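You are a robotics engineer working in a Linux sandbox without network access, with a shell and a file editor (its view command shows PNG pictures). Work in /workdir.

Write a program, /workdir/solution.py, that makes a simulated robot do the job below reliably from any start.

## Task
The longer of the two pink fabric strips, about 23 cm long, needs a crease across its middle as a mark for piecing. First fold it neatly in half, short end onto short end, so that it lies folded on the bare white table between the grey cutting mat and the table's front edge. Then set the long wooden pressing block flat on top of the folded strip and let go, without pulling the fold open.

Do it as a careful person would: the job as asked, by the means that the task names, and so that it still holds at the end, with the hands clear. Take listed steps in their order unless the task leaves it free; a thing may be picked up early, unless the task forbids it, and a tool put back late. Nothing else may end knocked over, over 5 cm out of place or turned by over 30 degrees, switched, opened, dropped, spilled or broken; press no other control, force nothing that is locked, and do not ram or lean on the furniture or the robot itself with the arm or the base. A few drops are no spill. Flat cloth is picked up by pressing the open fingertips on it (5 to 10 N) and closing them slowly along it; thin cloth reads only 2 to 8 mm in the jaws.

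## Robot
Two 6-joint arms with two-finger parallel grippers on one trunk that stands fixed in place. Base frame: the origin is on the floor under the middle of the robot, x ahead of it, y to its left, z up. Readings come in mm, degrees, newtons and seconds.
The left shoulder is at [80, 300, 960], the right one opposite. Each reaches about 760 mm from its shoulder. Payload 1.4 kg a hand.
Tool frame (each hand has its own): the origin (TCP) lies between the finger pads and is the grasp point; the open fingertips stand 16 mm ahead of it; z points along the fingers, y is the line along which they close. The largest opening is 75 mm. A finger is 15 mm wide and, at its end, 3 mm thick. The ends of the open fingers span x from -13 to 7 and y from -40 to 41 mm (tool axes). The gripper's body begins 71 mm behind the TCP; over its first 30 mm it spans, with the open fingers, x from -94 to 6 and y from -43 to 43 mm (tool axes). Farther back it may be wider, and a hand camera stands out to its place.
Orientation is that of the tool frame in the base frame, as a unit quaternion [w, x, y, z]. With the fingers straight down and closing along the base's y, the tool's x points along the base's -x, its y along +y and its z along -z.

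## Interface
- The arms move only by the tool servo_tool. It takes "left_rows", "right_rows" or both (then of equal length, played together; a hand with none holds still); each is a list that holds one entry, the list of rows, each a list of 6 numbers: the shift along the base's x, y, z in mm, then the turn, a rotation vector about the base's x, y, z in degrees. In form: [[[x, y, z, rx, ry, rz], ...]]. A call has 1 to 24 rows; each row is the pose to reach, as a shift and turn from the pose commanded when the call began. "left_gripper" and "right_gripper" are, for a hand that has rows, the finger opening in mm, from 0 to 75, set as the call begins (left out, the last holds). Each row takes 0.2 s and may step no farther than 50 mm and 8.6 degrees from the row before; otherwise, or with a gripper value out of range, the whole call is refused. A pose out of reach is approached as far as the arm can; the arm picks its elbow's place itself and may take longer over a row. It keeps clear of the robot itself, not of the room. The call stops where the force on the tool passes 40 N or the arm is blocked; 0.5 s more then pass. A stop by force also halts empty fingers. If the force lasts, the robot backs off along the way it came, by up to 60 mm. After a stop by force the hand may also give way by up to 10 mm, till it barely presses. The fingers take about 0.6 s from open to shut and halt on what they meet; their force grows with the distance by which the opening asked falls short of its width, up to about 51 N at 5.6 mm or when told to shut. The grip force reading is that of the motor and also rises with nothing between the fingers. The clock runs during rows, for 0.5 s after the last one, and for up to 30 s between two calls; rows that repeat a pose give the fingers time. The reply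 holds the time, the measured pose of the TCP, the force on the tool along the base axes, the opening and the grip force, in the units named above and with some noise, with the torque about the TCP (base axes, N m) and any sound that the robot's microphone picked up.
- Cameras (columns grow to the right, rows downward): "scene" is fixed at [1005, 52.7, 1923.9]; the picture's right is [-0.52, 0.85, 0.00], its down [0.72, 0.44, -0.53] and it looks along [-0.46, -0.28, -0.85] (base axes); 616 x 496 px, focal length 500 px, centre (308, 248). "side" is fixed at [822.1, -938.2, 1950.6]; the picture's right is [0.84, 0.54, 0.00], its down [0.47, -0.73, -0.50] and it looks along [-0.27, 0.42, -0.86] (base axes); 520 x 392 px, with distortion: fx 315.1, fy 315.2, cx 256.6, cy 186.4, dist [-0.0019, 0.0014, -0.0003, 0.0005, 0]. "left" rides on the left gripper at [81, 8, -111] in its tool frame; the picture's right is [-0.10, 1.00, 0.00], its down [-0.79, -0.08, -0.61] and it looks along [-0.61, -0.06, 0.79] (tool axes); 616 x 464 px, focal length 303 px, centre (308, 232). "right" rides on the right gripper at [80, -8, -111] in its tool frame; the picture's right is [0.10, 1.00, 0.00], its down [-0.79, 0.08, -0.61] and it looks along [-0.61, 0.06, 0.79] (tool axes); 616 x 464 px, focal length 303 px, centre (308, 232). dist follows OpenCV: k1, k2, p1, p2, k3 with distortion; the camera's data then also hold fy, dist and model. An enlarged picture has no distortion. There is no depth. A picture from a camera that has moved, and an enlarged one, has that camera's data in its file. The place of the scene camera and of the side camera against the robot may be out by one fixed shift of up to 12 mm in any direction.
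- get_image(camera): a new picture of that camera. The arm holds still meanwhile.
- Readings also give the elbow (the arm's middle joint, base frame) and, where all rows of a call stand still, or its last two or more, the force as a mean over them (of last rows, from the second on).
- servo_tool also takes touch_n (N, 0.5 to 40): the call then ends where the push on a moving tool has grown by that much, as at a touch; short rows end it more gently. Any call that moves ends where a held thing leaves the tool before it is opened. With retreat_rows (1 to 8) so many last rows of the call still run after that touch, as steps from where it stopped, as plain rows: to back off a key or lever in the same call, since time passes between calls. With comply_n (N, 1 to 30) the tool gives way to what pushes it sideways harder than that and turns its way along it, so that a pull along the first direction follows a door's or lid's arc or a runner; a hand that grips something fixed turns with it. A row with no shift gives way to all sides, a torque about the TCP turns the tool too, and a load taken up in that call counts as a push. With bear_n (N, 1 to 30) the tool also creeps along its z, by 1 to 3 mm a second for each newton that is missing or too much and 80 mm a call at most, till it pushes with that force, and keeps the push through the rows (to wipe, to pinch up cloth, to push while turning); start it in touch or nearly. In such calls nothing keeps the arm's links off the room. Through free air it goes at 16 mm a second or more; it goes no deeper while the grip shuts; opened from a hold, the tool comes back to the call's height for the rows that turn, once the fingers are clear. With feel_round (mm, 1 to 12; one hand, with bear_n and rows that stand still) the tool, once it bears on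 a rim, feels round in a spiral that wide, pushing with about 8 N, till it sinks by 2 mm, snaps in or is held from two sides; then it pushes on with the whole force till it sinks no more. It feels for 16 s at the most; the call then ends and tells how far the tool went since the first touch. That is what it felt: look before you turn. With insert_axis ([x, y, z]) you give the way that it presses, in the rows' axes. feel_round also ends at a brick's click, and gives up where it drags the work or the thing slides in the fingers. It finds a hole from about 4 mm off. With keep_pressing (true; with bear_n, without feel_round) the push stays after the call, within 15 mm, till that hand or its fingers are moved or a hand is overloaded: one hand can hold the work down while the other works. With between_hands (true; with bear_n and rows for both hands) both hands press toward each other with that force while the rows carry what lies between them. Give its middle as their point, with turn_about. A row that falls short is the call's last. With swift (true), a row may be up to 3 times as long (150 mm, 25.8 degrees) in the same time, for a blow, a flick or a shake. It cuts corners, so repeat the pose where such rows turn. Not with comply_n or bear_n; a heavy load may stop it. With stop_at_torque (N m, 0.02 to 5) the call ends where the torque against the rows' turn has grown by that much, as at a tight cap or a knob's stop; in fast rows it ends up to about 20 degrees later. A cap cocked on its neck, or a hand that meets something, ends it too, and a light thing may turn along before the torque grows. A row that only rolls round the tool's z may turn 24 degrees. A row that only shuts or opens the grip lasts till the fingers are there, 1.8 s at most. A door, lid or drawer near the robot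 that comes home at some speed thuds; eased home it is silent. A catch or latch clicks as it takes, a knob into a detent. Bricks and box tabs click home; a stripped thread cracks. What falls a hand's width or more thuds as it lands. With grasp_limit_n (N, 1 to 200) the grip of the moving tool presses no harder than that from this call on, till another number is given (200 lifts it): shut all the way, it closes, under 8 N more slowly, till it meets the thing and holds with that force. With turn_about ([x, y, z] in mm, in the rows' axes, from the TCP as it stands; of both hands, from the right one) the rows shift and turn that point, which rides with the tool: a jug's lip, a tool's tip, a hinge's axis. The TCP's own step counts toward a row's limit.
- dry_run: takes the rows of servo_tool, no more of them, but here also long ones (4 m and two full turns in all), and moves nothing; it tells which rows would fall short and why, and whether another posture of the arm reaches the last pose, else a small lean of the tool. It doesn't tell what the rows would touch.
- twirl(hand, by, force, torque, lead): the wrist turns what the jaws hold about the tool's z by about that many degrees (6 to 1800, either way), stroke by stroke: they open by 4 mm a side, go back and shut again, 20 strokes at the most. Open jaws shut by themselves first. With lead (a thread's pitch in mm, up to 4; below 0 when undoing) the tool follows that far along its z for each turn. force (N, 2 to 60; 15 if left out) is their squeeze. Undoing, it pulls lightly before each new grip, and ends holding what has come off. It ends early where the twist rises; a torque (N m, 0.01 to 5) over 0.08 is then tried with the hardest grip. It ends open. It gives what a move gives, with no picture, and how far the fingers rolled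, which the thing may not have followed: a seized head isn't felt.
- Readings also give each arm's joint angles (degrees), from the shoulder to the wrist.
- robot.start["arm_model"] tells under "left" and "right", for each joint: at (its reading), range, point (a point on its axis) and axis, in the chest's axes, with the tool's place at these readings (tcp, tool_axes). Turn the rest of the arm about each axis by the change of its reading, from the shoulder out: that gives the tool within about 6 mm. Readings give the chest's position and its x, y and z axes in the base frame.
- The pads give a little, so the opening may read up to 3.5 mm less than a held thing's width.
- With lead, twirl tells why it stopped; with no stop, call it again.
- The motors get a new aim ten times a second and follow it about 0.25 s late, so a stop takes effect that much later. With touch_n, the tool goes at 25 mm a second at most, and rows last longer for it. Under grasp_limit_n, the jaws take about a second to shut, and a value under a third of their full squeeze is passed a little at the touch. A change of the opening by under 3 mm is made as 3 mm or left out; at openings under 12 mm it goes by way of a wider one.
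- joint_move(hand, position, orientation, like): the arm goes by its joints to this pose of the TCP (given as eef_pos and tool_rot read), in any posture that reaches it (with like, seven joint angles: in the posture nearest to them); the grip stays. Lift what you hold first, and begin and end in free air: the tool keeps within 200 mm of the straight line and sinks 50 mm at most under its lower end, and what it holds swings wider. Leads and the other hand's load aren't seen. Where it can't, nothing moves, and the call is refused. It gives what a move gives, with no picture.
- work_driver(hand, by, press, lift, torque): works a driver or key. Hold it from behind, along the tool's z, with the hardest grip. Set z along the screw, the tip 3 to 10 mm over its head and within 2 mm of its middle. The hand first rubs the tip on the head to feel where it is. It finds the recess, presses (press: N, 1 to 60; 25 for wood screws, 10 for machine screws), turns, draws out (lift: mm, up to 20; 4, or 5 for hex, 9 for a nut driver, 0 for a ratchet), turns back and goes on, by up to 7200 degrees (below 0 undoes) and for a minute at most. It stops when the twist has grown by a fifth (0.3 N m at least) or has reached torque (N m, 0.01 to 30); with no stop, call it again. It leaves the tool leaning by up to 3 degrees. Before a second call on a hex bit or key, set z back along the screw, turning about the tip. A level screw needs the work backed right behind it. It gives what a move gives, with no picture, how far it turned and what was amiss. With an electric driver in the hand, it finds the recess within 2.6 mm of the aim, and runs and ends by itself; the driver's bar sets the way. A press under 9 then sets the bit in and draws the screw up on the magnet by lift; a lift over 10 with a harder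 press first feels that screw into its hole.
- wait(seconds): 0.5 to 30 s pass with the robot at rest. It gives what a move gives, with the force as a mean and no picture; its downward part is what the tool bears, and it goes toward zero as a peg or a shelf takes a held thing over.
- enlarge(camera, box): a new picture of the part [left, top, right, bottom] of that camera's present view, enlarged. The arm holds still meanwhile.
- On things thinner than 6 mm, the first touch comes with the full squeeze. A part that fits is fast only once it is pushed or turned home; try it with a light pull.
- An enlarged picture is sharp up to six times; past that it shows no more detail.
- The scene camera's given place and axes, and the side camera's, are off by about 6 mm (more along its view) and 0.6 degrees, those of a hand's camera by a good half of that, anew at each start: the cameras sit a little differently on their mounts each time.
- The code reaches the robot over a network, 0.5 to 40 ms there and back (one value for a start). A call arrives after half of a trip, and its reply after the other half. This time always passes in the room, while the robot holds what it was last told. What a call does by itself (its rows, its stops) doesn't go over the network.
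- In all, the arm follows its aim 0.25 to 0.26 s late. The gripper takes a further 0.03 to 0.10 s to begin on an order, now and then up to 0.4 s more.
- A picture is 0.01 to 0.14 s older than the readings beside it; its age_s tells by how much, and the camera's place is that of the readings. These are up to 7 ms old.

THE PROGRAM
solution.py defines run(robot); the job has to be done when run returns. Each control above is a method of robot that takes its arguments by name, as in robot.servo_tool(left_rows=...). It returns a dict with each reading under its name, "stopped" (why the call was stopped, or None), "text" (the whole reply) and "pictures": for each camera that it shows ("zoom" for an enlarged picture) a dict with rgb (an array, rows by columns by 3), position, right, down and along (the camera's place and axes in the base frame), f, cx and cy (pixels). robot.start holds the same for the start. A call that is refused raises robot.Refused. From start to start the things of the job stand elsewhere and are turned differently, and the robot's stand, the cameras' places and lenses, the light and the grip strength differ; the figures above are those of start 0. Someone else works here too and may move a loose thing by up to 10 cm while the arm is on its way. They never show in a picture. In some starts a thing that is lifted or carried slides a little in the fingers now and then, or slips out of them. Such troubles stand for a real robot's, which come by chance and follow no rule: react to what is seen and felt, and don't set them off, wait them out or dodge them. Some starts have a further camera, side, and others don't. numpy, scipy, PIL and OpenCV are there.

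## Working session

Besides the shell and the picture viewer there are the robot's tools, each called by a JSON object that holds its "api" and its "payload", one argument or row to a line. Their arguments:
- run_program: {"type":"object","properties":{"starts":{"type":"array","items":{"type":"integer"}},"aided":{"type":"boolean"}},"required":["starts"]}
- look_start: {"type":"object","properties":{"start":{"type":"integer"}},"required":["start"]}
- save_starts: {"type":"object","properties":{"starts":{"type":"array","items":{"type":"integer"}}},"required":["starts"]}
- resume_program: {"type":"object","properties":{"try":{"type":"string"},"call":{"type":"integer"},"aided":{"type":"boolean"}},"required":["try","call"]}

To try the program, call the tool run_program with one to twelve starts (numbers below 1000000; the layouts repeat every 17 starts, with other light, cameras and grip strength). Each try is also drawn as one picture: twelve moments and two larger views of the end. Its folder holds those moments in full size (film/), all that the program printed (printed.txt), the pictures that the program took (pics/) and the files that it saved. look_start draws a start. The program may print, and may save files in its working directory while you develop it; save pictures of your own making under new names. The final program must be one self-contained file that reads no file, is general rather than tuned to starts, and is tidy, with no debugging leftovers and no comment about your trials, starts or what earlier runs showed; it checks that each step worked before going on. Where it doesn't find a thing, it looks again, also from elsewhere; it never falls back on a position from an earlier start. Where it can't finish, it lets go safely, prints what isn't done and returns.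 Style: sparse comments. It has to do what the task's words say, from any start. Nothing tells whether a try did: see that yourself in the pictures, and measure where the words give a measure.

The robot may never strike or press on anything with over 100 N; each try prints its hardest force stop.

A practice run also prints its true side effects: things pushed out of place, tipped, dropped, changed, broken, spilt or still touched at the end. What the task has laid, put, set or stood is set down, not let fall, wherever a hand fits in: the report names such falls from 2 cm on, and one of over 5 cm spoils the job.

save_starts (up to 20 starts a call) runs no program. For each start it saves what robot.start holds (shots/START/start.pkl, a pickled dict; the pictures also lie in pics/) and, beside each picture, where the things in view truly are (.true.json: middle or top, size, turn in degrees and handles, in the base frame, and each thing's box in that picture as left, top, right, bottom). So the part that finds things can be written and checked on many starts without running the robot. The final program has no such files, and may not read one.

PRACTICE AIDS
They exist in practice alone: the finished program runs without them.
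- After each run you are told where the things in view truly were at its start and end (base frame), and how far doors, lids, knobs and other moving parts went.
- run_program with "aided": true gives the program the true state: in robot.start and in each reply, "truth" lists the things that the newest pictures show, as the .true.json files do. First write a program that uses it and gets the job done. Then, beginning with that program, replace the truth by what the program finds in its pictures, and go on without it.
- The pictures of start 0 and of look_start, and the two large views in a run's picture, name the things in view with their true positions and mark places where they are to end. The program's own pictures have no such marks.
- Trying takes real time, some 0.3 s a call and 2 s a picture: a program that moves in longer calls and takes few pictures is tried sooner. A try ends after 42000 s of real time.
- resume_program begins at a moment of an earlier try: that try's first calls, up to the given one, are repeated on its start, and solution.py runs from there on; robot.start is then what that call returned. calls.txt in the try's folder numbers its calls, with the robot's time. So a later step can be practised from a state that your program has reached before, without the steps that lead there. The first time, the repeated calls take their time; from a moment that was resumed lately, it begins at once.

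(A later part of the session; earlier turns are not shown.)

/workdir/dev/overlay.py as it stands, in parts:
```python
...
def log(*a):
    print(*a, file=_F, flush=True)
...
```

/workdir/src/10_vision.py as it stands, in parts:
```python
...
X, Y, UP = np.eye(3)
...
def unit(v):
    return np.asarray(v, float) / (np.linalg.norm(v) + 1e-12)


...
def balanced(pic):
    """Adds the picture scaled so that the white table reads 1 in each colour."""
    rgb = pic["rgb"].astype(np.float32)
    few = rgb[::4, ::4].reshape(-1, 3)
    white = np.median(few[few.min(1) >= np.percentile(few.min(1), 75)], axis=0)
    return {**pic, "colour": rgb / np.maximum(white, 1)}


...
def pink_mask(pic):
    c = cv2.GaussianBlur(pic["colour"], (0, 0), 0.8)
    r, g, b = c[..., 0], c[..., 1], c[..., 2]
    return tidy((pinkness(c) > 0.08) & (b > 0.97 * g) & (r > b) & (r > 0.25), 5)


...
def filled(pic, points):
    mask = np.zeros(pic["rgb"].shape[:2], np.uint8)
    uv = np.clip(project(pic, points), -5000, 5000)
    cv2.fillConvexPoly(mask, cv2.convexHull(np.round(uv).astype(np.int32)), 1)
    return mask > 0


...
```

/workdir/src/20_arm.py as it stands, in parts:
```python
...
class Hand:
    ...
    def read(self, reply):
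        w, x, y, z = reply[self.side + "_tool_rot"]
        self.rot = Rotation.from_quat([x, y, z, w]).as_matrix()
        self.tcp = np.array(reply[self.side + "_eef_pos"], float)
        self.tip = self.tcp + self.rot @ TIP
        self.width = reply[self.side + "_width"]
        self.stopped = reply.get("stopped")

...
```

View /workdir/tmp/m.png

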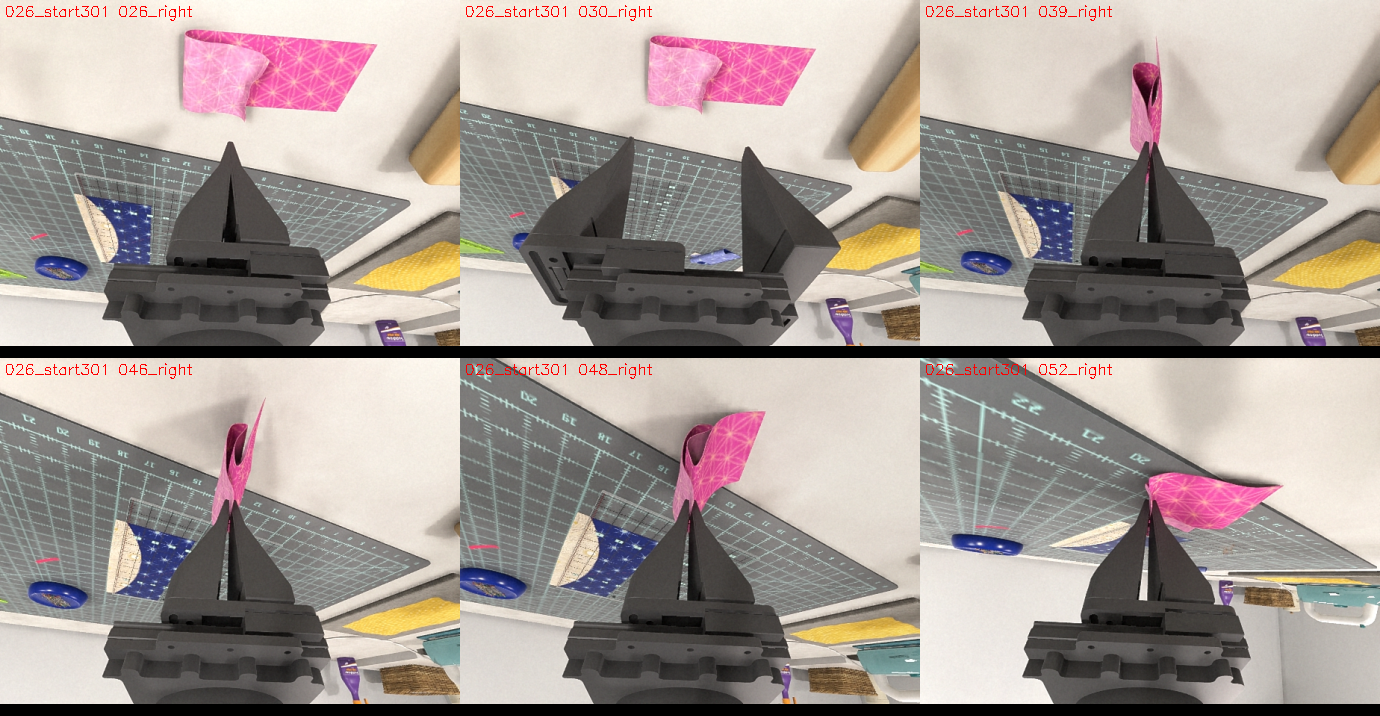

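```bash
cd /workdir && for r in runs/026_start30[2345] runs/021_start254 runs/018_start233; do echo == $r; n=$(grep -n "^> reopen" $r/log.txt | head -1 | cut -d: -f1); head -$n $r/log.txt | tac | sed '/judge_fold/q' | tac | grep "judge\|g=0.0\|TRUE long\|fit_far" | cut -c1-150 | sed 's/g=None b=None//'; done
```

```text
== runs/026_start302
> judge_fold -> False mid=[ 460.2 -304.7  877.5] yaw=103.6 L=8.5 W=1.0
    TRUE long pink ([[425, -275, 890], [485, -264, 891], [484, -243, 880], [421, -248, 880]], 893)
    TRUE long pink ([[425, -275, 890], [485, -265, 891], [483, -243, 880], [421, -248, 880]], 893)
    TRUE long pink ([[425, -274, 890], [485, -264, 891], [483, -243, 880], [421, -248, 880]], 892)
    TRUE long pink ([[425, -274, 890], [484, -264, 891], [483, -243, 880], [421, -248, 880]], 892)
  #43 t=46.6 r n=5 d=[0. 0. 0. 0. 0. 0.] g=0.0 b=None tcp=[443.2, -274.7, 895.9] F=[-0.44, -0.35, 0.33] w=1.3/51.1  
    TRUE long pink ([[425, -277, 891], [483, -260, 890], [482, -240, 880], [420, -242, 880]], 894)
    TRUE long pink ([[445, -361, 978], [505, -353, 979], [480, -239, 880], [418, -245, 880]], 979)
    TRUE long pink ([[445, -361, 978], [505, -353, 979], [480, -239, 880], [417, -245, 880]], 979)
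> fit_far_end -> True ends=([496.2, -465.8, 877.4], [448.1, -240.9, 877.4]) skew=[-0.  -5.1  2.3] tip=[ 467.4 -356.6  967.5]
    TRUE long pink ([[470, -471, 920], [529, -460, 919], [482, -258, 880], [420, -266, 880]], 920)
== runs/026_start303
> judge_fold -> False mid=[ 479.  -317.5  882.6] yaw=105.0 L=-2.8 W=21.7
    TRUE long pink ([[447, -278, 890], [507, -270, 891], [476, -260, 880], [416, -276, 880]], 893)
  #48 t=42.2 r n=5 d=[0. 0. 0. 0. 0. 0.] g=0.0 b=None tcp=[472.6, -278.1, 902.8] F=[-0.66, -0.23, 1.07] w=1.0/58.0  
    TRUE long pink ([[448, -283, 892], [508, -271, 889], [476, -260, 880], [416, -276, 880]], 893)
    TRUE long pink ([[466, -381, 972], [522, -357, 968], [475, -260, 880], [415, -277, 880]], 972)
> fit_far_end -> True ends=([547.5, -478.9, 882.6], [448.8, -271.1, 882.6]) skew=[0.6 0.9 4.4] tip=[ 490.5 -370.   967.1]
    TRUE long pink ([[522, -483, 913], [576, -456, 919], [476, -276, 880], [419, -300, 880]], 919)
== runs/026_start304
> judge_fold -> False mid=[ 430.8 -265.5  881.2] yaw=103.5 L=0.7 W=19.1
  #38 t=39.1 r n=5 d=[0. 0. 0. 0. 0. 0.] g=0.0 b=None tcp=[401.1, -229.6, 900.3] F=[-0.9, -0.73, 1.5] w=1.0/53.4  
    TRUE long pink ([[378, -236, 892], [434, -213, 890], [460, -210, 880], [398, -211, 880]], 894)
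    TRUE long pink ([[429, -321, 972], [489, -318, 969], [460, -210, 880], [398, -211, 880]], 972)
> fit_far_end -> True ends=([463.2, -439.1, 881.1], [431.8, -211.3, 881.1]) skew=[ 2.4  1.  -3. ] tip=[ 455.6 -317.4  965. ]
    TRUE long pink ([[436, -435, 919], [497, -431, 914], [462, -222, 880], [400, -225, 880]], 919)
== runs/026_start305
> judge_fold -> False mid=[ 433.4 -240.9  881.6] yaw=105.1 L=7.9 W=-0.8
  #40 t=40.5 r n=5 d=[0. 0. 0. 0. 0. 0.] g=0.0 b=None tcp=[409.7, -192.4, 900.8] F=[0.9, 0.33, 1.63] w=0.9/58.1  
    TRUE long pink ([[387, -195, 889], [446, -180, 890], [455, -203, 880], [393, -212, 880]], 895)
    TRUE long pink ([[427, -322, 973], [487, -310, 972], [454, -203, 880], [393, -212, 880]], 973)
> fit_far_end -> True ends=([484.9, -430.6, 881.5], [426.0, -208.3, 881.5]) skew=[-0.4  0.9  2. ] tip=[ 453.2 -316.6  967.9]
    TRUE long pink ([[455, -433, 916], [515, -419, 912], [457, -217, 880], [395, -227, 880]], 916)
== runs/021_start254
> judge_fold -> False mid=[ 417.9 -265.   881.6] yaw=66.4 L=4.6 W=-0.1
    TRUE long pink ([[408, -219, 890], [457, -248, 893], [465, -230, 880], [412, -198, 880]], 897)
  #41 t=46.8 r n=5 d=[0. 0. 0. 0. 0. 0.] g=0.0 b=None tcp=[425.0, -231.6, 899.2] F=[1.23, 0.17, 1.57] w=0.9/58.6  
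    TRUE long pink ([[406, -219, 890], [459, -245, 891], [465, -231, 880], [412, -199, 880]], 896)
    TRUE long pink ([[408, -332, 970], [461, -346, 963], [464, -231, 880], [410, -200, 880]], 970)
> fit_far_end -> True ends=([355.8, -422.4, 881.5], [439.3, -214.7, 881.5]) skew=[-0.4 -0.3  3.3] tip=[ 435.3 -330.1  963. ]
    TRUE long pink ([[333, -404, 918], [386, -433, 912], [461, -234, 880], [406, -205, 880]], 918)
== runs/018_start233
> judge_fold -> False mid=[ 451.7 -243.6  880.5] yaw=104.0 L=51.7 W=-0.1
    TRUE long pink ([[434, -280, 889], [495, -273, 889], [461, -162, 880], [399, -169, 880]], 892)
    TRUE long pink ([[433, -279, 889], [495, -274, 890], [461, -162, 880], [399, -169, 880]], 891)
    TRUE long pink ([[433, -279, 889], [494, -274, 890], [461, -162, 880], [399, -169, 880]], 891)
    TRUE long pink ([[433, -279, 889], [495, -274, 890], [461, -162, 880], [399, -169, 880]], 891)
  #31 t=35.9 r n=5 d=[0. 0. 0. 0. 0. 0.] g=0.0 b=None tcp=[460.8, -276.1, 898.8] F=[3.01, -0.64, 1.11] w=1.7/5.6  
    TRUE long pink ([[434, -274, 890], [493, -267, 890], [461, -154, 880], [399, -161, 880]], 891)
    TRUE long pink ([[437, -271, 978], [499, -267, 978], [458, -153, 880], [397, -162, 880]], 978)
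> fit_far_end -> True ends=([492.5, -377.0, 880.5], [429.4, -155.9, 880.5]) skew=[-0.5  0.1  3.4] tip=[ 468.  -269.7  970.8]
    TRUE long pink ([[462, -378, 918], [520, -361, 916], [461, -162, 880], [400, -172, 880]], 918)
```

```bash
cd /workdir && cat > tmp/t19.py <<'E'
import sys,glob,re,ast,pickle,numpy as np
exec(open('src/10_vision.py').read())
vals=[]
for r in sorted(sum((glob.glob(f'runs/{p}_*') for p in sys.argv[1:]),[])):
    L=open(r+'/log.txt').read().splitlines()
    P={n:pic for n,pic,*_ in pickle.load(open(r+'/pics.pkl','rb'))}
    for i,l in enumerate(L):
        if l.startswith('> check_held'):
            n=int(next(re.match(r'\s+#(\d+)',L[k])[1] for k in range(i,0,-1) if 'get_image' in L[k]))
            m=re.search(r'ends=(\(.*\)) skew',L[i-1]); e=np.array(ast.literal_eval(m[1])); a=unit(e[1]-e[0]); s=np.cross(a,UP)*31
            pic=balanced(P[n]); f=filled(pic,np.array([e[1]+s,e[1]-s,e[1]-s-50*a,e[1]+s-50*a]))
            vals.append((round(float(pink_mask(pic)[f].mean()),2),int(f.sum()),r[5:],n))
vals.sort(); print(len(vals)); print(*vals[:24],sep='\n')
E
python3 tmp/t19.py 021 022 023 024 025 026
```

```text
134
(0.51, 5253, '026_start301', 38)
(0.54, 5566, '026_start301', 33)
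(0.8, 13995, '026_start301', 499)
(0.89, 6994, '026_start301', 715)
(0.9, 6125, '026_start301', 311)
(0.9, 6679, '026_start301', 910)
(0.9, 6728, '026_start301', 364)
(0.9, 6754, '026_start301', 899)
(0.9, 6754, '026_start301', 903)
(0.9, 6777, '026_start301', 368)
(0.9, 6797, '026_start301', 726)
(0.9, 6870, '026_start301', 760)
(0.9, 6931, '026_start301', 477)
(0.9, 6933, '026_start301', 443)
(0.9, 6948, '026_start301', 828)
(0.9, 6956, '026_start301', 749)
(0.9, 6965, '026_start301', 470)
(0.9, 6973, '026_start301', 821)
(0.9, 6994, '026_start301', 654)
(0.9, 7013, '026_start301', 753)
(0.9, 7049, '026_start301', 867)
(0.9, 7122, '026_start301', 665)
(0.9, 7137, '026_start301', 874)
(0.9, 7176, '026_start301', 528)
```

```bash
cd /workdir && cat build.sh && cat -n src/30_job.py
```

```text
#!/bin/bash
cd /workdir
cat src/*.py > solution.py
if [ "$1" != final ]; then
  echo '_QUIET = ("fixed", "views", "first_views", "enlarged", "outlooks", "room", "across", "goal", "resting_places", "lead", "bring", "seek", "release")' >> solution.py
  cat dev/overlay.py >> solution.py
  [ -n "$1" ] && cat "$1" >> solution.py
fi
python3 -m py_compile solution.py
     1	
     2	
     3	# ---- the job ----
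     4	
     5	PINCH_OPEN = 26.0
     6	PINCH_BEYOND = 4.0
     7	PINCH_LEAN = 12.0
     8	PINCH_FORCE = 7.0
     9	PINCH_ROLLS = (1.0, 2.2, 0.0, 3.0)
    10	FOLD_LOOP = 4.5
    11	UNCOVERED = 13.0
    12	BLOCK_CLEARANCE = 32.0
    13	GRASP_HEIGHT = 13.0
    14	CARRY_HEIGHT = 30.0
    15	GLIDE = 19.0
    16	SET_FORCE = 4.0
    17	
    18	Grasp = namedtuple("Grasp", "hand yaw lean roll offset")
    19	Route = namedtuple("Route", "grasp foot yaw")
    20	
    21	
    22	def grip_pose(grasp, foot):
    23	    tip = foot + grasp.offset * direction(grasp.yaw) + GRASP_HEIGHT * UP
    24	    return tip, tool_axes(grasp.yaw, grasp.lean, grasp.roll)
    25	
    26	
    27	def drawn_back(tip, axes, height):
    28	    """The pose moved back along the fingers till it is that much higher."""
    29	    return tip + axes[:, 2] * height / axes[2, 2], axes
    30	
    31	
    32	def grasps(hand, block, stretch):
    33	    """Reachable ways to take the block across its middle; stretched ones are rolled or farther off centre."""
    34	    offsets, rolls = ((-15, -30), (0, -7, 7, -12, 12)) if stretch else ((0, -15), (0,))
    35	    easy = hand.facing(block.foot, yaw_of(block), 180)
    36	    choices = product((10, 18, 26, 34, 42), rolls, offsets, (easy, hand.facing(block.foot, easy + 180)))
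    37	    for lean, roll, offset, yaw in sorted(choices, key=lambda c: c[0] + 3 * abs(c[1]) + 1.2 * abs(c[2])):
    38	        grasp = Grasp(hand, yaw, lean, roll, offset)
    39	        tip, axes = grip_pose(grasp, block.foot)
    40	        poses = (tip, tip + (CARRY_HEIGHT + 6) * UP, drawn_back(tip, axes, 40)[0])
    41	        if all(hand.margin(p, axes) > 3 for p in poses):
    42	            yield grasp
    43	
    44	
    45	def route_to(block, goal, hands, stretch):
    46	    """A grasp and a turn that bring the block to the goal, either way round, within the arm's reach."""
    47	    for grasp in (g for hand in hands for g in grasps(hand, block, stretch)):
    48	        hand = grasp.hand
    49	        swings = [(change, hand.facing(goal.foot, yaw_of(goal) + change + flip) - grasp.yaw)
    50	                  for change, flip in product((0, -3, 3), (0, 180))]
    51	        for _, swing in sorted(swings, key=lambda s: abs(s[0]) + abs(s[1]) / 40):
    52	            path = [(1, 0)] + [(f, CARRY_HEIGHT + 6) for f in (1, 0.75, 0.5, 0.25)]
    53	            if all(hand.margin(*grip_pose(grasp._replace(yaw=grasp.yaw + f * swing, roll=(1 - f) * grasp.roll),
    54	                                          block.foot + f * (goal.foot - block.foot) + h * UP)) > 3 for f, h in path):
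    55	                return Route(grasp, goal.foot, grasp.yaw + swing)
    56	    return None
    57	
    58	
    59	class Job:
    60	    def __init__(self, robot):
    61	        self.robot = robot
    62	        self.hands = [Hand(robot, side) for side in ("right", "left")]
    63	        self.cameras = [c for c in ("scene", "side") if c in robot.start["pictures"]]
    64	        self.shifts = {c: np.zeros(3) for c in self.cameras}
    65	        self.table = self.front = self.mat = self.block = None
    66	        # The strip's corners as if it lay open, the rectangle it now covers, and whether that is a neat fold.
    67	        self.strip = self.cloth = None
    68	        self.handled = self.folded = self.set_down = False
    69	        self.rolls = cycle(PINCH_ROLLS)
    70	
    71	    @property
    72	    def hand(self):
    73	        return self.hands[0]
    74	
    75	    # -- looking --
    76	
    77	    def fixed(self, camera, pic):
    78	        return {**balanced(moved(pic, shift=self.shifts[camera])), "camera": camera}
    79	
    80	    def views(self):
    81	        return [self.fixed(c, self.robot.get_image(camera=c)["pictures"][c]) for c in self.cameras]
    82	
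    83	    def first_views(self):
    84	        return [self.fixed(c, self.robot.start["pictures"][c]) for c in self.cameras]
    85	
    86	    def enlarged(self, pic, centre, radius):
    87	        height, width = pic["rgb"].shape[:2]
    88	        half = pic["f"] * radius / np.linalg.norm(centre - pic["position"]) * np.array([1, height / width])
    89	        middle = np.clip(project(pic, centre), half, [width, height] - half)
    90	        box = [int(v) for v in np.r_[middle - half, middle + half]]
    91	        return self.fixed(pic["camera"], self.robot.enlarge(camera=pic["camera"], box=box)["pictures"]["zoom"])
    92	
    93	    def outlooks(self, first):
    94	        """Sets of pictures from ever more places; moving an arm also uncovers what it hid."""
    95	        yield first
    96	        for hand in self.hands:
    97	            hand.park()
    98	        yield self.views()
    99	        for hand in self.hands:
   100	            for yaw in (0, 35, -35, 60):
   101	                yaw *= -np.sign(hand.arm.base[1])
   102	                tip = flat(hand.arm.base) + (320 + abs(yaw)) * direction(yaw) + hand.home[2] * UP
   103	                hand.hover(tip, yaw, 25, FULL_OPEN)
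   104	                yield [hand.look()] + self.views()
   105	            hand.park()
   106	
   107	    def seek(self, what, find, merit, first=()):
   108	        for pictures in self.outlooks(first):
   109	            found = [f for f in map(find, pictures) if f is not None]
   110	            if found:
   111	                return max(found, key=merit)
   112	        raise Unfinished(what + " was not found")
   113	
   114	    def seek_block(self, first=()):
   115	        self.block = self.seek("the wooden block", lambda pic: find_block(pic, self.table, self.front),
   116	                               lambda block: block.score, first)
   117	
   118	    def survey(self):
   119	        """Finds the strip, the table's height, the bare band and the block."""
   120	        sightings = []
   121	
   122	        def find_strip(pic):
   123	            quad = open_strip(pic)
   124	            if quad is not None and "camera" in pic:
   125	                close = open_strip(self.enlarged(pic, quad.mean(0), 190))
   126	                quad = quad if close is None else close
   127	                sightings.append((pic, project(pic, quad)))
   128	            return quad
   129	
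   130	        # A strip that is partly hidden seems farther away, so the highest estimate is the best.
   131	        self.strip = self.cloth = self.seek("the long pink strip", find_strip, lambda q: q[0, 2], self.first_views())
   132	        self.table = self.strip[0, 2]
   133	        self.hands.sort(key=lambda hand: np.linalg.norm(hand.arm.base - self.strip.mean(0)))
   134	        self.study_cloth()
   135	        middle = self.strip.mean(0)
   136	        for pic, corners in sightings:
   137	            shift = middle - on_plane(pic, corners, self.table).mean(0)
   138	            if np.linalg.norm(shift) < 40:
   139	                self.shifts[pic["camera"]] = shift
   140	        self.front, self.mat = (
   141	            self.seek(name, lambda pic: white_edge(pic, middle, side), lambda e: -inside(e, middle), self.first_views())
   142	            for name, side in (("the table's front edge", -1), ("the cutting mat", 1)))
   143	        self.seek_block(self.first_views())
   144	
   145	    def room(self, points):
   146	        """How far the points keep inside the bare band."""
   147	        return min(inside(self.front, points).min(), inside(self.mat, points).min())
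   148	
   149	    def across(self, quad):
   150	        return self.hand.facing(quad.mean(0), heading(axis_of(quad)) + 90, 180)
   151	
   152	    def study_cloth(self):
   153	        """Looks at the whole strip from above, wherever and however it lies."""
   154	        def find_cloth(pic):
   155	            blob = cloth_near(pic, self.cloth.mean(0))
   156	            return None if blob is None else rectangle(on_plane(pic, pixels(blob), self.table), self.table)
   157	
   158	        self.hands[1].park()
   159	        for _ in range(4):
   160	            yaw, height = self.across(self.strip), 30 + 0.37 * length_of(self.cloth)
   161	            self.hand.hover(self.cloth.mean(0) - 0.2 * height * direction(yaw) + height * UP, yaw, 14, FULL_OPEN)
   162	            pic = self.hand.look()
   163	            blob = cloth_near(pic, self.cloth.mean(0))
   164	            if blob is None:
   165	                self.cloth = self.seek("the long pink strip", find_cloth, length_of)
   166	                continue
   167	            self.cloth = find_cloth(pic)
   168	            if blob[2:-2, 2:-2].sum() < blob.sum():
   169	                continue
   170	            if length_of(self.cloth) < 0.85 * STRIP_LENGTH:
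   171	                return pic, blob
   172	            swing = wrap(heading(axis_of(self.cloth)) - heading(axis_of(self.strip)), 180)
   173	            swing = turn(UP * (swing if abs(swing) > 8 else 0))
   174	            self.strip = (self.strip - self.strip.mean(0)) @ swing.T + self.cloth.mean(0)
   175	            if self.fit_strip(pic, 30, 30, 3, 3):
   176	                self.cloth, self.table = self.strip, self.strip[0, 2]
   177	                return pic, blob
   178	            self.strip = self.cloth
   179	        raise Setback("the strip could not be made out")
   180	
   181	    def fit_strip(self, pic, shift, rise, tilt, twist):
   182	        """Updates the strip's place and the hand's true orientation, each within its doubt, from the outline."""
   183	        blob = cloth_near(pic, self.strip.mean(0))
   184	        p, n = ([], []) if blob is None else outline(pic, blob, pinkness, 0.85)
   185	        if len(p) < 100:
   186	            return False
   187	
   188	        def posed(x):
   189	            middle = self.strip.mean(0)
   190	            rumpled = self.strip + np.outer([x[7], x[7], 0, 0], axis_of(self.strip))
   191	            return (rumpled - middle) @ turn(UP * x[6]).T + middle + x[:3]
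   192	
   193	        def gaps(x):
   194	            return hull_gap(project(moved(pic, turn(x[3:6]), pic["tip"]), posed(x)), p, n)
   195	
   196	        # Once the strip has been handled the table's height is known, but not the strip's turn or length.
   197	        rise, twist, swing, rumple = (0.3, 0.3, 8, 6) if self.handled else (rise, twist, 0.01, 0.01)
   198	        x = robust_fit(gaps, [shift, shift, rise, tilt, tilt, twist, swing, rumple], (10, 2, 0.5))
   199	        if (abs(gaps(x)) < 1.5).mean() < 0.6:
   200	            return False
   201	        self.strip = posed(x)
   202	        self.hand.correct(x[3:6])
   203	        return True
   204	
   205	    def fit_far_end(self, pic, yaw_sigma):
   206	        """Follows the part of the strip that still lies on the table beyond the hand."""
   207	        far = ends(self.strip)[1]
   208	        patches = [b for b in blobs(pink_mask(pic), 800) if (b & filled(pic, self.strip)).any()]
   209	        if not patches:
   210	            return False
   211	        p, n = laid_out(pic, *outline(pic, np.any(patches, axis=0), pinkness, 0.85), self.table)
   212	        keep = (p - pic["tip"][:2]) @ axis_of(self.strip)[:2] > 10
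   213	        p, n = p[keep], n[keep]
   214	        if len(p) < 40:
   215	            return False
   216	
   217	        def posed(x):
   218	            return (self.strip - far) @ turn(UP * x[2]).T + far + [x[0], x[1], 0]
   219	
   220	        x = robust_fit(lambda x: hull_gap(posed(x)[:, :2], p, n), [40, 40, yaw_sigma], (10, 2, 0.7))
   221	        if (abs(hull_gap(posed(x)[:, :2], p, n)) < 2).mean() < 0.5:
   222	            return False
   223	        self.strip = posed(x)
   224	        return True
   225	
   226	    def overhang(self, pic, yaw_sigma):
   227	        """How far the upper layer will reach past the lower one, judged by where the crease lies."""
   228	        if not self.fit_far_end(pic, yaw_sigma):
   229	            self.fit_far_end(pic, 10)
   230	        far, along = ends(self.strip)[1], axis_of(self.strip)
   231	        blob = cloth_near(pic, far)
   232	        points = np.zeros((0, 3)) if blob is None else on_plane(pic, pixels(blob), self.table + 5) - far
   233	        points = points[abs(points @ np.cross(along, UP)) < 20]
   234	        if not len(points):
   235	            raise Setback("the strip was lost from view")
   236	        return length_of(self.strip) + 2 * np.percentile(points @ along, 0.2) - FOLD_LOOP
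   237	
   238	    def judge_fold(self, pic, blob):
   239	        """A neat fold is half as long as the strip, no wider, and shows next to nothing of the lower layer."""
   240	        along = axis_of(self.cloth) * np.sign(axis_of(self.cloth) @ axis_of(self.strip))
   241	        points = on_plane(pic, pixels(blob), self.table + 2)
   242	        a, b = points @ along, points @ np.cross(UP, along)
   243	        start, end = np.percentile(a[abs(b - np.median(b)) < 20], [0.2, 99.8])
   244	        sides = np.percentile(b[abs(a - start - 0.7 * (end - start)) < 6], [0.5, 99.5])
   245	        self.cloth = np.array([u * along + v * np.cross(UP, along) + self.table * UP for u, v in
   246	                               ((start, sides[0]), (start, sides[1]), (end, sides[1]), (end, sides[0]))])
   247	        middle = abs(b - sides.mean()) < 20
   248	        uncovered = 10 * face_up(pic)[blob][middle & (a > start + 20)].sum() / (middle & (abs(a - end + 20) < 5)).sum()
   249	        neat = -14 < end - start - length_of(self.strip) / 2 < 7 and np.ptp(sides) < width_of(self.strip) + 7
   250	        if neat and uncovered > UNCOVERED:
   251	            # The crease is right, so the missing cloth is tucked up in the pinched end.
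   252	            tucked = length_of(self.strip) - (2 * (end - start) - uncovered + 6)
   253	            self.strip[:2] += axis_of(self.strip) * np.clip(tucked, 0, 15)
   254	        return neat and uncovered <= UNCOVERED and self.room(self.cloth) > 0
   255	
   256	    # -- folding --
   257	
   258	    def pinch(self):
   259	        """Takes an end: one fingertip stands just beyond it, the other slides the cloth against it."""
   260	        hand, roll = self.hand, next(self.rolls)
   261	        if axis_of(self.strip) @ (self.block.foot - self.strip.mean(0)) < 0:
   262	            self.strip = np.roll(self.strip, 2, 0)
   263	        yaw, along = self.across(self.strip), axis_of(self.strip)
   264	
   265	        def spot():
   266	            return ends(self.strip)[0] + along * (PINCH_OPEN / 2 - PINCH_BEYOND) + 2 * direction(yaw)
   267	
   268	        def look(*doubts):
   269	            if not self.fit_strip(hand.look(), *doubts):
< truncated lines 280-325 >
...on(yaw) + height * UP
   316	        self.hand.place(tip, self.hand.eased(tip, tool_axes(yaw, PINCH_LEAN), yaw), 2, tries, 5 if height < 20 else 9)
   317	
   318	    def check_held(self, pic, yaw_sigma):
   319	        u, v = project(pic, pic["tip"]).astype(int)
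   320	        if pink_mask(pic)[v - 20:v + 20, u - 20:u + 20].mean() < 0.04:
   321	            raise Setback("the strip's end was not held")
   322	        if not self.fit_far_end(pic, yaw_sigma):
   323	            raise Setback("the strip's other end was lost from view")
   324	
   325	    def make_room(self):
   326	        """Draws the strip along the table till the fold will lie in the bare band and clear of the block."""
   327	        along, block = axis_of(self.strip), block_points(self.block)
   328	        half = np.vstack([self.strip[2:], self.strip[2:] - along * STRIP_LENGTH / 2])
   329	        shifts = [-back * along + side * np.cross(UP, along)
   330	                  for back, side in product(range(0, 121, 10), range(-90, 91, 10)) if back >= abs(side)]
   331	        shifts.sort(key=lambda s: np.linalg.norm(s) + 0.3 * max(s @ self.front.inward, 0))
   332	        shift = next((s for s in shifts if self.room(half + s) > 15
   333	                      and gap_between(self.strip + s - 8 * along, block) > BLOCK_CLEARANCE), np.zeros(3))
   334	        if shift.any():
   335	            self.hand.move(flat(self.hand.tip) + (self.table + 30) * UP, step=8)
   336	            self.hand.move(self.hand.tip + shift, step=8)
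   337	            self.strip = self.strip + shift
   338	            self.cloth = self.cloth + shift
   339	
   340	    def lay_down(self, short, aside):
   341	        """Lowers the held end and draws it on till the crease lies at the middle; returns the overhang."""
   342	        hand = self.hand
   343	        self.lead(short, 42, aside)
   344	        over = self.overhang(hand.look(), 2) - 12
   345	        for _ in range(6):
   346	            short = (ends(self.strip)[1] - hand.tip) @ axis_of(self.strip) + max(over, -33)
   347	            if short < 0:
   348	                break
   349	            self.lead(short, 11, aside, 2)
   350	            over = self.overhang(hand.look(), 0.3)
   351	            if over > -2:
   352	                break
   353	        return over
   354	
   355	    def carry_over(self, aside):
   356	        hand, length = self.hand, length_of(self.strip)
   357	        self.lead(length - 25, 50, aside)
   358	        for short in (62, 75):
   359	            self.lead(length / 2, 88, aside)
   360	            self.check_held(hand.look(), 15)
   361	            if self.lay_down(short, aside) < 9:
   362	                break
   363	        hand.grip(22)
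   364	        hand.move(hand.tip + 60 * UP, step=8)
   365	        self.cloth = np.vstack([(self.strip[:2] + self.strip[:1:-1]) / 2, self.strip[2:]])
   366	
   367	    def tend_strip(self):
   368	        pic, blob = self.study_cloth()
   369	        is_open = length_of(self.cloth) > 0.85 * STRIP_LENGTH
   370	        self.folded = not is_open and self.judge_fold(pic, blob)
   371	        if not self.folded:
   372	            aside = self.pinch() if is_open else self.reopen(pic, blob)
   373	            self.make_room()
   374	            self.carry_over(aside)
   375	
   376	    # -- the block --
   377	
   378	    def goal(self):
   379	        return level_block(self.cloth.mean(0), heading(axis_of(self.cloth)))
   380	
   381	    def resting_places(self):
   382	        """Places in the bare band, beside the strip, from which the block can be brought onto it."""
   383	        goal, sideways = self.goal(), np.cross(UP, self.front.inward)
   384	        middle = goal.foot + self.front.inward * (inside(self.mat, goal.foot) - inside(self.front, goal.foot)) / 2
   385	        sideways *= np.sign(sideways @ (self.hands[1].arm.base - middle))
   386	        for far, out, swing in product((230, 280, 190, 330), (0, -30, 30), (0, -20, 20)):
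   387	            place = level_block(middle + far * sideways + out * self.front.inward, heading(sideways) + swing)
   388	            points = block_points(place)
   389	            if (self.room(points) > 15 and gap_between(points, self.cloth) > BLOCK_CLEARANCE
   390	                    and route_to(place, goal, [self.hand], False)):
   391	                yield place
   392	
   393	    def plan(self, onto_fold):
   394	        places = list(islice(self.resting_places(), 8))
   395	        for stretch in (False, True):
   396	            for goal in [self.goal()] * onto_fold + places:
   397	                route = route_to(self.block, goal, self.hands, stretch)
   398	                if route:
   399	                    return route
   400	        raise Unfinished("the block lies out of reach")
   401	
   402	    def see_block(self, hand):
   403	        """Finds the block with the hand's camera; it lies level, so any tilt seen is the hand's own error."""
   404	        guess, self.block = self.block, None
   405	        seen = find_block(hand.look(), self.table, self.front, guess)
   406	        if seen is None:
   407	            raise Setback("the block was not where it had been seen")
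   408	        tilt = np.degrees(np.cross(seen.axes[:, 2], UP))
   409	        hand.correct(tilt)
   410	        self.block = carried(seen, turn(tilt), hand.tip)
   411	        return self.block.foot - guess.foot
   412	
   413	    def view_block(self, hand, yaw):
   414	        for other in self.hands:
   415	            if other is not hand:
   416	                other.park()
   417	        hand.hover(flat(self.block.foot) - 55 * direction(yaw) + (self.table + 80) * UP, yaw, 12, FULL_OPEN)
   418	        return np.linalg.norm(self.see_block(hand))
   419	
   420	    def take_block(self, grasp):
   421	        hand = grasp.hand
   422	
   423	        def above(height):
   424	            yaw = grasp.yaw + wrap(yaw_of(self.block) - grasp.yaw, 180)
   425	            return drawn_back(*grip_pose(grasp._replace(yaw=yaw), self.block.foot + 4 * self.block.axes[:, 0]), height)
   426	
   427	        for _ in range(3):
   428	            hand.place(*above(42), 2)
   429	            if np.linalg.norm(self.see_block(hand)) > 30:
   430	                raise Setback("the block was moved")
   431	            off = hand.tip - above(42)[0]
   432	            if abs(off @ hand.axes[:, 1]) < 2 and np.linalg.norm(off) < 8:
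   433	                break
   434	        else:
   435	            if abs(off @ hand.axes[:, 1]) > 4 or np.linalg.norm(off) > 15:
   436	                raise Setback("the hand did not get over the block")
   437	        hand.move(*above(18), step=6)
   438	        hand.place(*above(0), 4, step=6)
   439	        hand.grip(0, 6)
   440	        if not BLOCK_NARROW - 4 < hand.width < BLOCK_WIDE:
   441	            self.block = None
   442	            raise Setback("the block was not caught")
   443	        # The jaws draw the block square between them.
   444	        side = hand.axes[:, 1] * np.sign(hand.axes[:, 1] @ self.block.axes[:, 1])
   445	        block = carried(self.block, turn(np.degrees(np.cross(self.block.axes[:, 1], side))), hand.tip)
   446	        self.block = block._replace(foot=block.foot + side * ((hand.tip - block.foot) @ side))
   447	
   448	    def bring(self, hand, foot, axes, step):
   449	        """Moves the held block to a pose and checks how it sits in the fingers afterwards."""
   450	        block, tip, before = self.block, hand.tip, hand.axes
   451	        R, self.block = axes @ block.axes.T, None
   452	        hand.move(foot + R @ (tip - block.foot), R @ before, step)
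   453	        if hand.width < BLOCK_NARROW - 10:
   454	            raise Setback("the block slipped out of the fingers")
   455	        block = held_block(hand.look(), carried(block, hand.axes @ before.T, tip, hand.tip - tip))
   456	        along, _, up = (hand.tip - block.foot) @ block.axes
   457	        if up > BLOCK_HEIGHT - 12 or abs(along) > 55 or block.axes[2, 2] < np.cos(np.radians(18)):
   458	            raise Setback("the block slid in the fingers")
   459	        self.block = block
   460	
   461	    def carry_block(self, route):
   462	        # The block's foot tells how high this hand reads the table.
   463	        hand, yaw, ground = route.grasp.hand, yaw_of(self.block), max(self.block.foot[2], self.table) * UP
   464	        start, end = flat(self.block.foot) + ground, flat(route.foot) + ground
   465	        roll = route.grasp.roll * np.sign(self.block.axes[:, 0] @ direction(route.grasp.yaw))
   466	        swing = route.yaw - route.grasp.yaw - wrap(yaw - route.grasp.yaw, 180)
   467	        legs = int(np.ceil(max(np.linalg.norm(end - start) / 70, abs(swing) / 35, 1)))
   468	        for f in np.linspace(0, 1, legs + 1):
   469	            axes = turn(UP * (yaw + f * swing)) @ turn(X * (1 - f) * roll)
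   470	            foot = start + f * (end - start) + (CARRY_HEIGHT + (1 - f) * abs(roll) / 2) * UP
   471	            for _ in range(4):
   472	                self.bring(hand, foot, axes, 14 if f else 7)
   473	                off = self.block.foot - foot
   474	                if abs(off[2]) < 7 and (f < 1 or np.linalg.norm(off[:2]) < 5):
   475	                    break
   476	        # Gliding in toward the fold's open end strokes the pinched edge flat instead of crushing it.
   477	        glide = end + GLIDE * (UP - axis_of(self.cloth))
   478	        for _ in range(2):
   479	            self.bring(hand, glide, axes, 5)
   480	            if np.linalg.norm(flat(self.block.foot - glide)) < 2.5:
   481	                break
   482	        low = hand.tip + end - self.block.foot
   483	        for _ in range(3):
   484	            hand.move(low, step=3)
   485	            if hand.tip[2] < low[2] + 5:
   486	                break
   487	            low = hand.tip + (hand.tip[2] - low[2]) * (axis_of(self.cloth) - UP)
   488	        if not hand.land(SET_FORCE, low[2] - 20):
   489	            raise Setback("the block did not come to rest")
   490	        self.block = level_block(route.foot, yaw + swing)
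   491	        self.release(hand)
   492	
   493	    def release(self, hand):
   494	        hand.grip(FULL_OPEN)
   495	        for _ in range(3):
   496	            tip, axes = drawn_back(hand.tip, hand.axes, max(self.table + 75 - hand.tip[2], 10))
   497	            hand.move(tip, hand.eased(tip, axes), 8)
   498	            if hand.tip[2] > self.table + BLOCK_HEIGHT + 20:
   499	                break
   500	
   501	    def move_block(self, onto_fold):
   502	        route = self.plan(onto_fold)
   503	        for _ in range(3):
   504	            shift = self.view_block(route.grasp.hand, route.grasp.yaw)
   505	            fresh = self.plan(onto_fold)
   506	            alike = fresh.grasp.hand is route.grasp.hand and abs(fresh.grasp.yaw - route.grasp.yaw) < 20
   507	            # Between two near-equal plans, the one begun is kept.
   508	            if alike or shift >= 15:
   509	                route = fresh
   510	            if shift < (35 if alike else 15):
   511	                break
   512	        else:
   513	            raise Setback("the block did not stay where it was seen")
   514	        self.set_down = False
   515	        self.take_block(route.grasp)
   516	        self.carry_block(route)
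   517	        self.set_down = True
   518	        self.view_block(route.grasp.hand, route.yaw)
   519	
   520	    def block_on_fold(self):
   521	        goal = self.goal()
   522	        along, aside, _ = (self.block.foot - goal.foot) @ goal.axes
   523	        return abs(along) < 28 and abs(aside) < 13 and abs(wrap(yaw_of(self.block) - yaw_of(goal), 180)) < 12
   524	
   525	    def fold_covered(self):
   526	        """With the hands clear, no camera may see more than a rim of the strip."""
   527	        for hand in self.hands:
   528	            hand.park()
   529	        place = self.cloth.mean(0)
   530	        for pic in self.views():
   531	            blob = cloth_near(pic, place)
   532	            if blob is not None and blob.sum() > 0.4 * filled(pic, self.cloth).sum():
   533	                self.cloth = self.cloth + on_plane(pic, pixels(blob).mean(0), self.table) - place
   534	                return False
   535	        return True
   536	
   537	    # -- the whole --
   538	
   539	    def let_go(self):
   540	        """Sets down whatever a hand holds, opens it and lifts it clear."""
   541	        for hand in self.hands:
   542	            if self.table is None or hand.tip[2] > self.table + 70 and hand.width > BLOCK_WIDE:
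   543	                continue
   544	            if BLOCK_NARROW - 10 < hand.width < BLOCK_WIDE:
   545	                hand.land(SET_FORCE, self.table - 5)
   546	                self.block = None
   547	                self.release(hand)
   548	            else:
   549	                hand.grip(min(hand.width + 20, FULL_OPEN))
   550	                hand.move(flat(hand.tip) + max(self.table + 80, hand.tip[2]) * UP, step=10)
   551	
   552	    def step(self):
   553	        """Does the next thing that the table calls for; True once the job is done."""
   554	        if self.front is None:
   555	            self.survey()
   556	        if self.block is None:
   557	            # A block that got away may have struck the fold, so both are looked at anew.
   558	            self.folded = False
   559	            self.seek_block()
   560	            grasp = self.plan(True).grasp
   561	            self.view_block(grasp.hand, grasp.yaw)
   562	        if not self.folded:
   563	            if gap_between(block_points(self.block), self.cloth) < (3 if self.handled else -15):
   564	                self.move_block(False)
   565	            else:
   566	                self.tend_strip()
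   567	        elif not (self.set_down and self.block_on_fold()):
   568	            self.move_block(True)
   569	        else:
   570	            self.folded = self.fold_covered()
   571	            return self.folded
   572	        return False
   573	
   574	    def do(self):
   575	        trouble = "the fold did not come out neat"
   576	        for _ in range(40):
   577	            try:
   578	                if self.step():
   579	                    return
   580	            except Setback as setback:
   581	                trouble = setback
   582	                with suppress(Setback):
   583	                    self.let_go()
   584	        raise Unfinished(trouble)
   585	
   586	
   587	def run(robot):
   588	    job = Job(robot)
   589	    try:
   590	        job.do()
   591	    except Exception as reason:
   592	        left = "setting the block on the fold" if job.folded else "folding the strip and setting the block on it"
   593	        print(f"Not done: {left} ({reason}).")
   594	        with suppress(Setback, robot.Refused):
   595	            job.let_go()
   596	            for hand in job.hands:
   597	                hand.park()
```

```bash
cd /workdir && cat -n src/20_arm.py
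```

```text
     1	
     2	
     3	# ---- the arm ----
     4	
     5	FULL_OPEN = 75.0
     6	
     7	
     8	class Kinematics:
     9	    def __init__(self, start, side):
    10	        model = start["arm_model"][side]
    11	        use = [i for i, (low, high) in enumerate(model["range"]) if high > low]
    12	        chest, origin = np.array(start["chest axes"], float), np.array(start["chest position"], float)
    13	        self.rest = np.array(model["at"], float)[use]
    14	        self.low, self.high = np.array(model["range"], float)[use].T
    15	        self.points = np.array(model["point"], float)[use] @ chest + origin
    16	        self.axes = np.array([unit(a) for a in np.array(model["axis"], float)[use] @ chest])
    17	        self.tool = Rotation.from_matrix((np.array(model["tool_axes"], float) @ chest).T).as_matrix()
    18	        self.tip = np.array(model["tcp"], float) @ chest + origin + self.tool @ TIP
    19	        self.base = self.points[0]
    20	
    21	    def forward(self, q):
    22	        R, t, points, axes = np.eye(3), np.zeros(3), [], []
    23	        for step, point, axis in zip(turn(self.axes * (q - self.rest)[:, None]), self.points, self.axes):
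    24	            points.append(R @ point + t)
    25	            axes.append(R @ axis)
    26	            R, t = R @ step, R @ (point - step @ point) + t
    27	        return R @ self.tip + t, R @ self.tool, np.array(points), np.array(axes)
    28	
    29	    def margin(self, tip, axes):
    30	        """Degrees left to the nearest joint limit or the stretched elbow; negative out of reach."""
    31	        q = self.rest.copy()
    32	        for _ in range(30):
    33	            at, R, points, joint_axes = self.forward(q)
    34	            error = np.r_[tip - at, 200 * np.radians(turn_of(axes @ R.T))]
    35	            if np.linalg.norm(error) < 0.3:
    36	                return min((q - self.low).min(), (self.high - q).min(), q[2] - 28)
    37	            J = np.vstack([np.cross(joint_axes, at - points).T, 200 * joint_axes.T])
    38	            step = np.degrees(np.linalg.solve(J.T @ J + 50 * np.eye(len(q)), J.T @ error))
    39	            q += step * min(1, 25 / abs(step).max())
    40	        return -90.0
    41	
    42	
    43	class Hand:
    44	    """Moves the point between the fingertips. Orientations are true ones, as far as the camera has shown."""
    45	
    46	    def __init__(self, robot, side):
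    47	        self.robot, self.side = robot, side
    48	        self.arm = Kinematics(robot.start, side)
    49	        self.mount = None
    50	        self.skew = np.zeros(3)
    51	        self.read(robot.start)
    52	        self.home = self.tip
    53	        self.calibrate(robot.start["pictures"].get(side))
    54	
    55	    def read(self, reply):
    56	        w, x, y, z = reply[self.side + "_tool_rot"]
    57	        self.rot = Rotation.from_quat([x, y, z, w]).as_matrix()
    58	        self.tcp = np.array(reply[self.side + "_eef_pos"], float)
    59	        self.tip = self.tcp + self.rot @ TIP
    60	        self.width = reply[self.side + "_width"]
    61	        self.stopped = reply.get("stopped")
    62	
    63	    def bearing(self, tip):
    64	        return heading(tip - self.arm.base)
    65	
    66	    def facing(self, tip, yaw, period=360):
    67	        """The heading equal to yaw that twists the wrist least."""
    68	        return self.bearing(tip) + wrap(yaw - self.bearing(tip), period)
    69	
    70	    def error(self, tip):
    71	        """Turn from the read to the true orientation; it swings round with the arm."""
    72	        return turn(turn(UP * self.bearing(tip)) @ self.skew)
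    73	
    74	    def correct(self, degrees):
    75	        self.skew = turn(-UP * self.bearing(self.tip)) @ turn_of(turn(degrees) @ self.error(self.tip))
    76	
    77	    @property
    78	    def axes(self):
    79	        return self.error(self.tip) @ self.rot
    80	
    81	    def margin(self, tip, axes):
    82	        return self.arm.margin(tip, self.error(tip).T @ axes)
    83	
    84	    def eased(self, tip, axes, toward=None):
    85	        """The orientation, tilted toward a heading, or away from the shoulder, as far as the reach needs."""
    86	        hinge = np.cross(direction(self.bearing(tip) if toward is None else toward), UP)
    87	        tilted = (turn(hinge * angle) @ axes for angle in range(0, 40, 3))
    88	        return next((a for a in tilted if self.margin(tip, a) > 6), axes)
    89	
    90	    def calibrate(self, pic):
    91	        """Finds how the camera sits on its mount from where it sees the two fingertips."""
    92	        if pic is None or self.width < 40:
    93	            return
    94	        corners = np.array([self.tcp + self.rot @ [5.5, s * (self.width / 2 + 1.9), 16] for s in (-1, 1)])
    95	        grey = cv2.GaussianBlur(pic["rgb"].max(2).astype(np.float32), (0, 0), 0.6)
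    96	        seen = []
    97	        for u, v in project(pic, corners).astype(int) - 22:
    98	            window = cv2.resize(grey[v:v + 60, u:u + 45], None, fx=4, fy=4, interpolation=cv2.INTER_CUBIC)
    99	            dark, light = np.percentile(window, [8, 70])
   100	            fingers = [b for b in blobs(window < dark + 0.4 * (light - dark), 500) if b[-1].any()]
   101	            if not fingers or light < 1.6 * dark:
   102	                return
   103	            rows, columns = np.nonzero(fingers[0])
   104	            seen.append([u + columns[rows < rows.min() + 6].mean() / 4 - 0.4, v + rows.min() / 4 - 0.5])
   105	        fit = least_squares(lambda d: np.r_[2 * (project(pic, corners - self.rot @ d) - seen).ravel(), d / 3], np.zeros(3))
   106	        if fit.cost < 20:
   107	            self.mount = fit.x
   108	
   109	    def look(self):
   110	        pic = self.robot.get_image(camera=self.side)["pictures"][self.side]
   111	        if self.mount is None:
   112	            self.calibrate(pic)
   113	        if self.mount is not None:
   114	            pic = moved(pic, shift=self.rot @ self.mount)
   115	        return {**balanced(moved(pic, self.error(self.tip), self.tip)), "tip": self.tip}
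   116	
   117	    def servo(self, rows, grip=None, **options):
   118	        options[self.side + "_rows"] = [np.asarray(rows, float).tolist()]
   119	        if grip is not None:
   120	            options[self.side + "_gripper"] = float(grip)
   121	        self.read(self.robot.servo_tool(**options))
   122	
   123	    def move(self, tip, axes=None, step=30.0, grip=None):
   124	        goal = self.rot if axes is None else self.error(tip).T @ axes
   125	        start, rot, swing = self.tip, self.rot, turn_of(goal @ self.rot.T)
   126	        count = int(np.ceil(max(1, np.linalg.norm(tip - start) / step, np.linalg.norm(swing) / min(6, step / 2.5))))
   127	        poses = [(start + (tip - start) * f, turn(swing * f) @ rot) for f in np.arange(1, count + 1) / count]
   128	        for i in range(0, count, 24):
   129	            if i and np.linalg.norm(self.tip - poses[i - 1][0]) > 20:
   130	                break
   131	            tip_from, rot_from = poses[i - 1] if i else (start, rot)
   132	            self.servo([np.r_[p - R @ TIP - tip_from + rot_from @ TIP, turn_of(R @ rot_from.T)]
   133	                        for p, R in poses[i:i + 24]], grip)
   134	            if self.stopped:
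   135	                raise Setback(f"the {self.side} arm was {self.stopped}")
   136	
   137	    def place(self, tip, axes=None, within=2.0, tries=2, step=15.0):
   138	        """A move, and more for what the soft joints leave over."""
   139	        axes = self.axes if axes is None else axes
   140	        for _ in range(tries):
   141	            self.move(tip, axes, step)
   142	            if np.linalg.norm(self.tip - tip) < within:
   143	                break
   144	
   145	    def hover(self, tip, yaw, lean, grip=None):
   146	        """Goes to a point in free air without winding the wrist past its stop."""
   147	        twist = wrap(heading(self.axes[:, 1]) - 90 - self.bearing(self.tip))
   148	        if abs(wrap(yaw - self.bearing(tip)) - twist) > 150:
   149	            self.hover((self.tip + tip) / 2, self.bearing((self.tip + tip) / 2), lean)
   150	        self.move(tip, self.eased(tip, tool_axes(yaw, lean)), grip=grip)
   151	
   152	    def park(self):
   153	        if np.linalg.norm(self.tip - self.home) > 30:
   154	            self.hover(self.home, self.bearing(self.home), 5, FULL_OPEN)
   155	
   156	    def grip(self, width, rows=5, **options):
   157	        self.servo(np.zeros((rows, 6)), width, **options)
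   158	
   159	    def pressing(self, force):
   160	        # The arm bends outward under an upward load, so a firm push is aimed a little inward.
   161	        axis = unit(-UP - 0.06 * (force - 2) * direction(self.bearing(self.tip)))
   162	        return {"bear_n": force, "insert_axis": axis.tolist()}
   163	
   164	    def land(self, force, lowest):
   165	        """Creeps down until it rests with that force; False if nothing bears it above the lowest height."""
   166	        for _ in range(10):
   167	            height = self.tip[2]
   168	            self.servo(np.zeros((6, 6)), **self.pressing(force))
   169	            if self.tip[2] < lowest:
   170	                return False
   171	            if height - self.tip[2] < 0.6:
   172	                return True
   173	        return False
```

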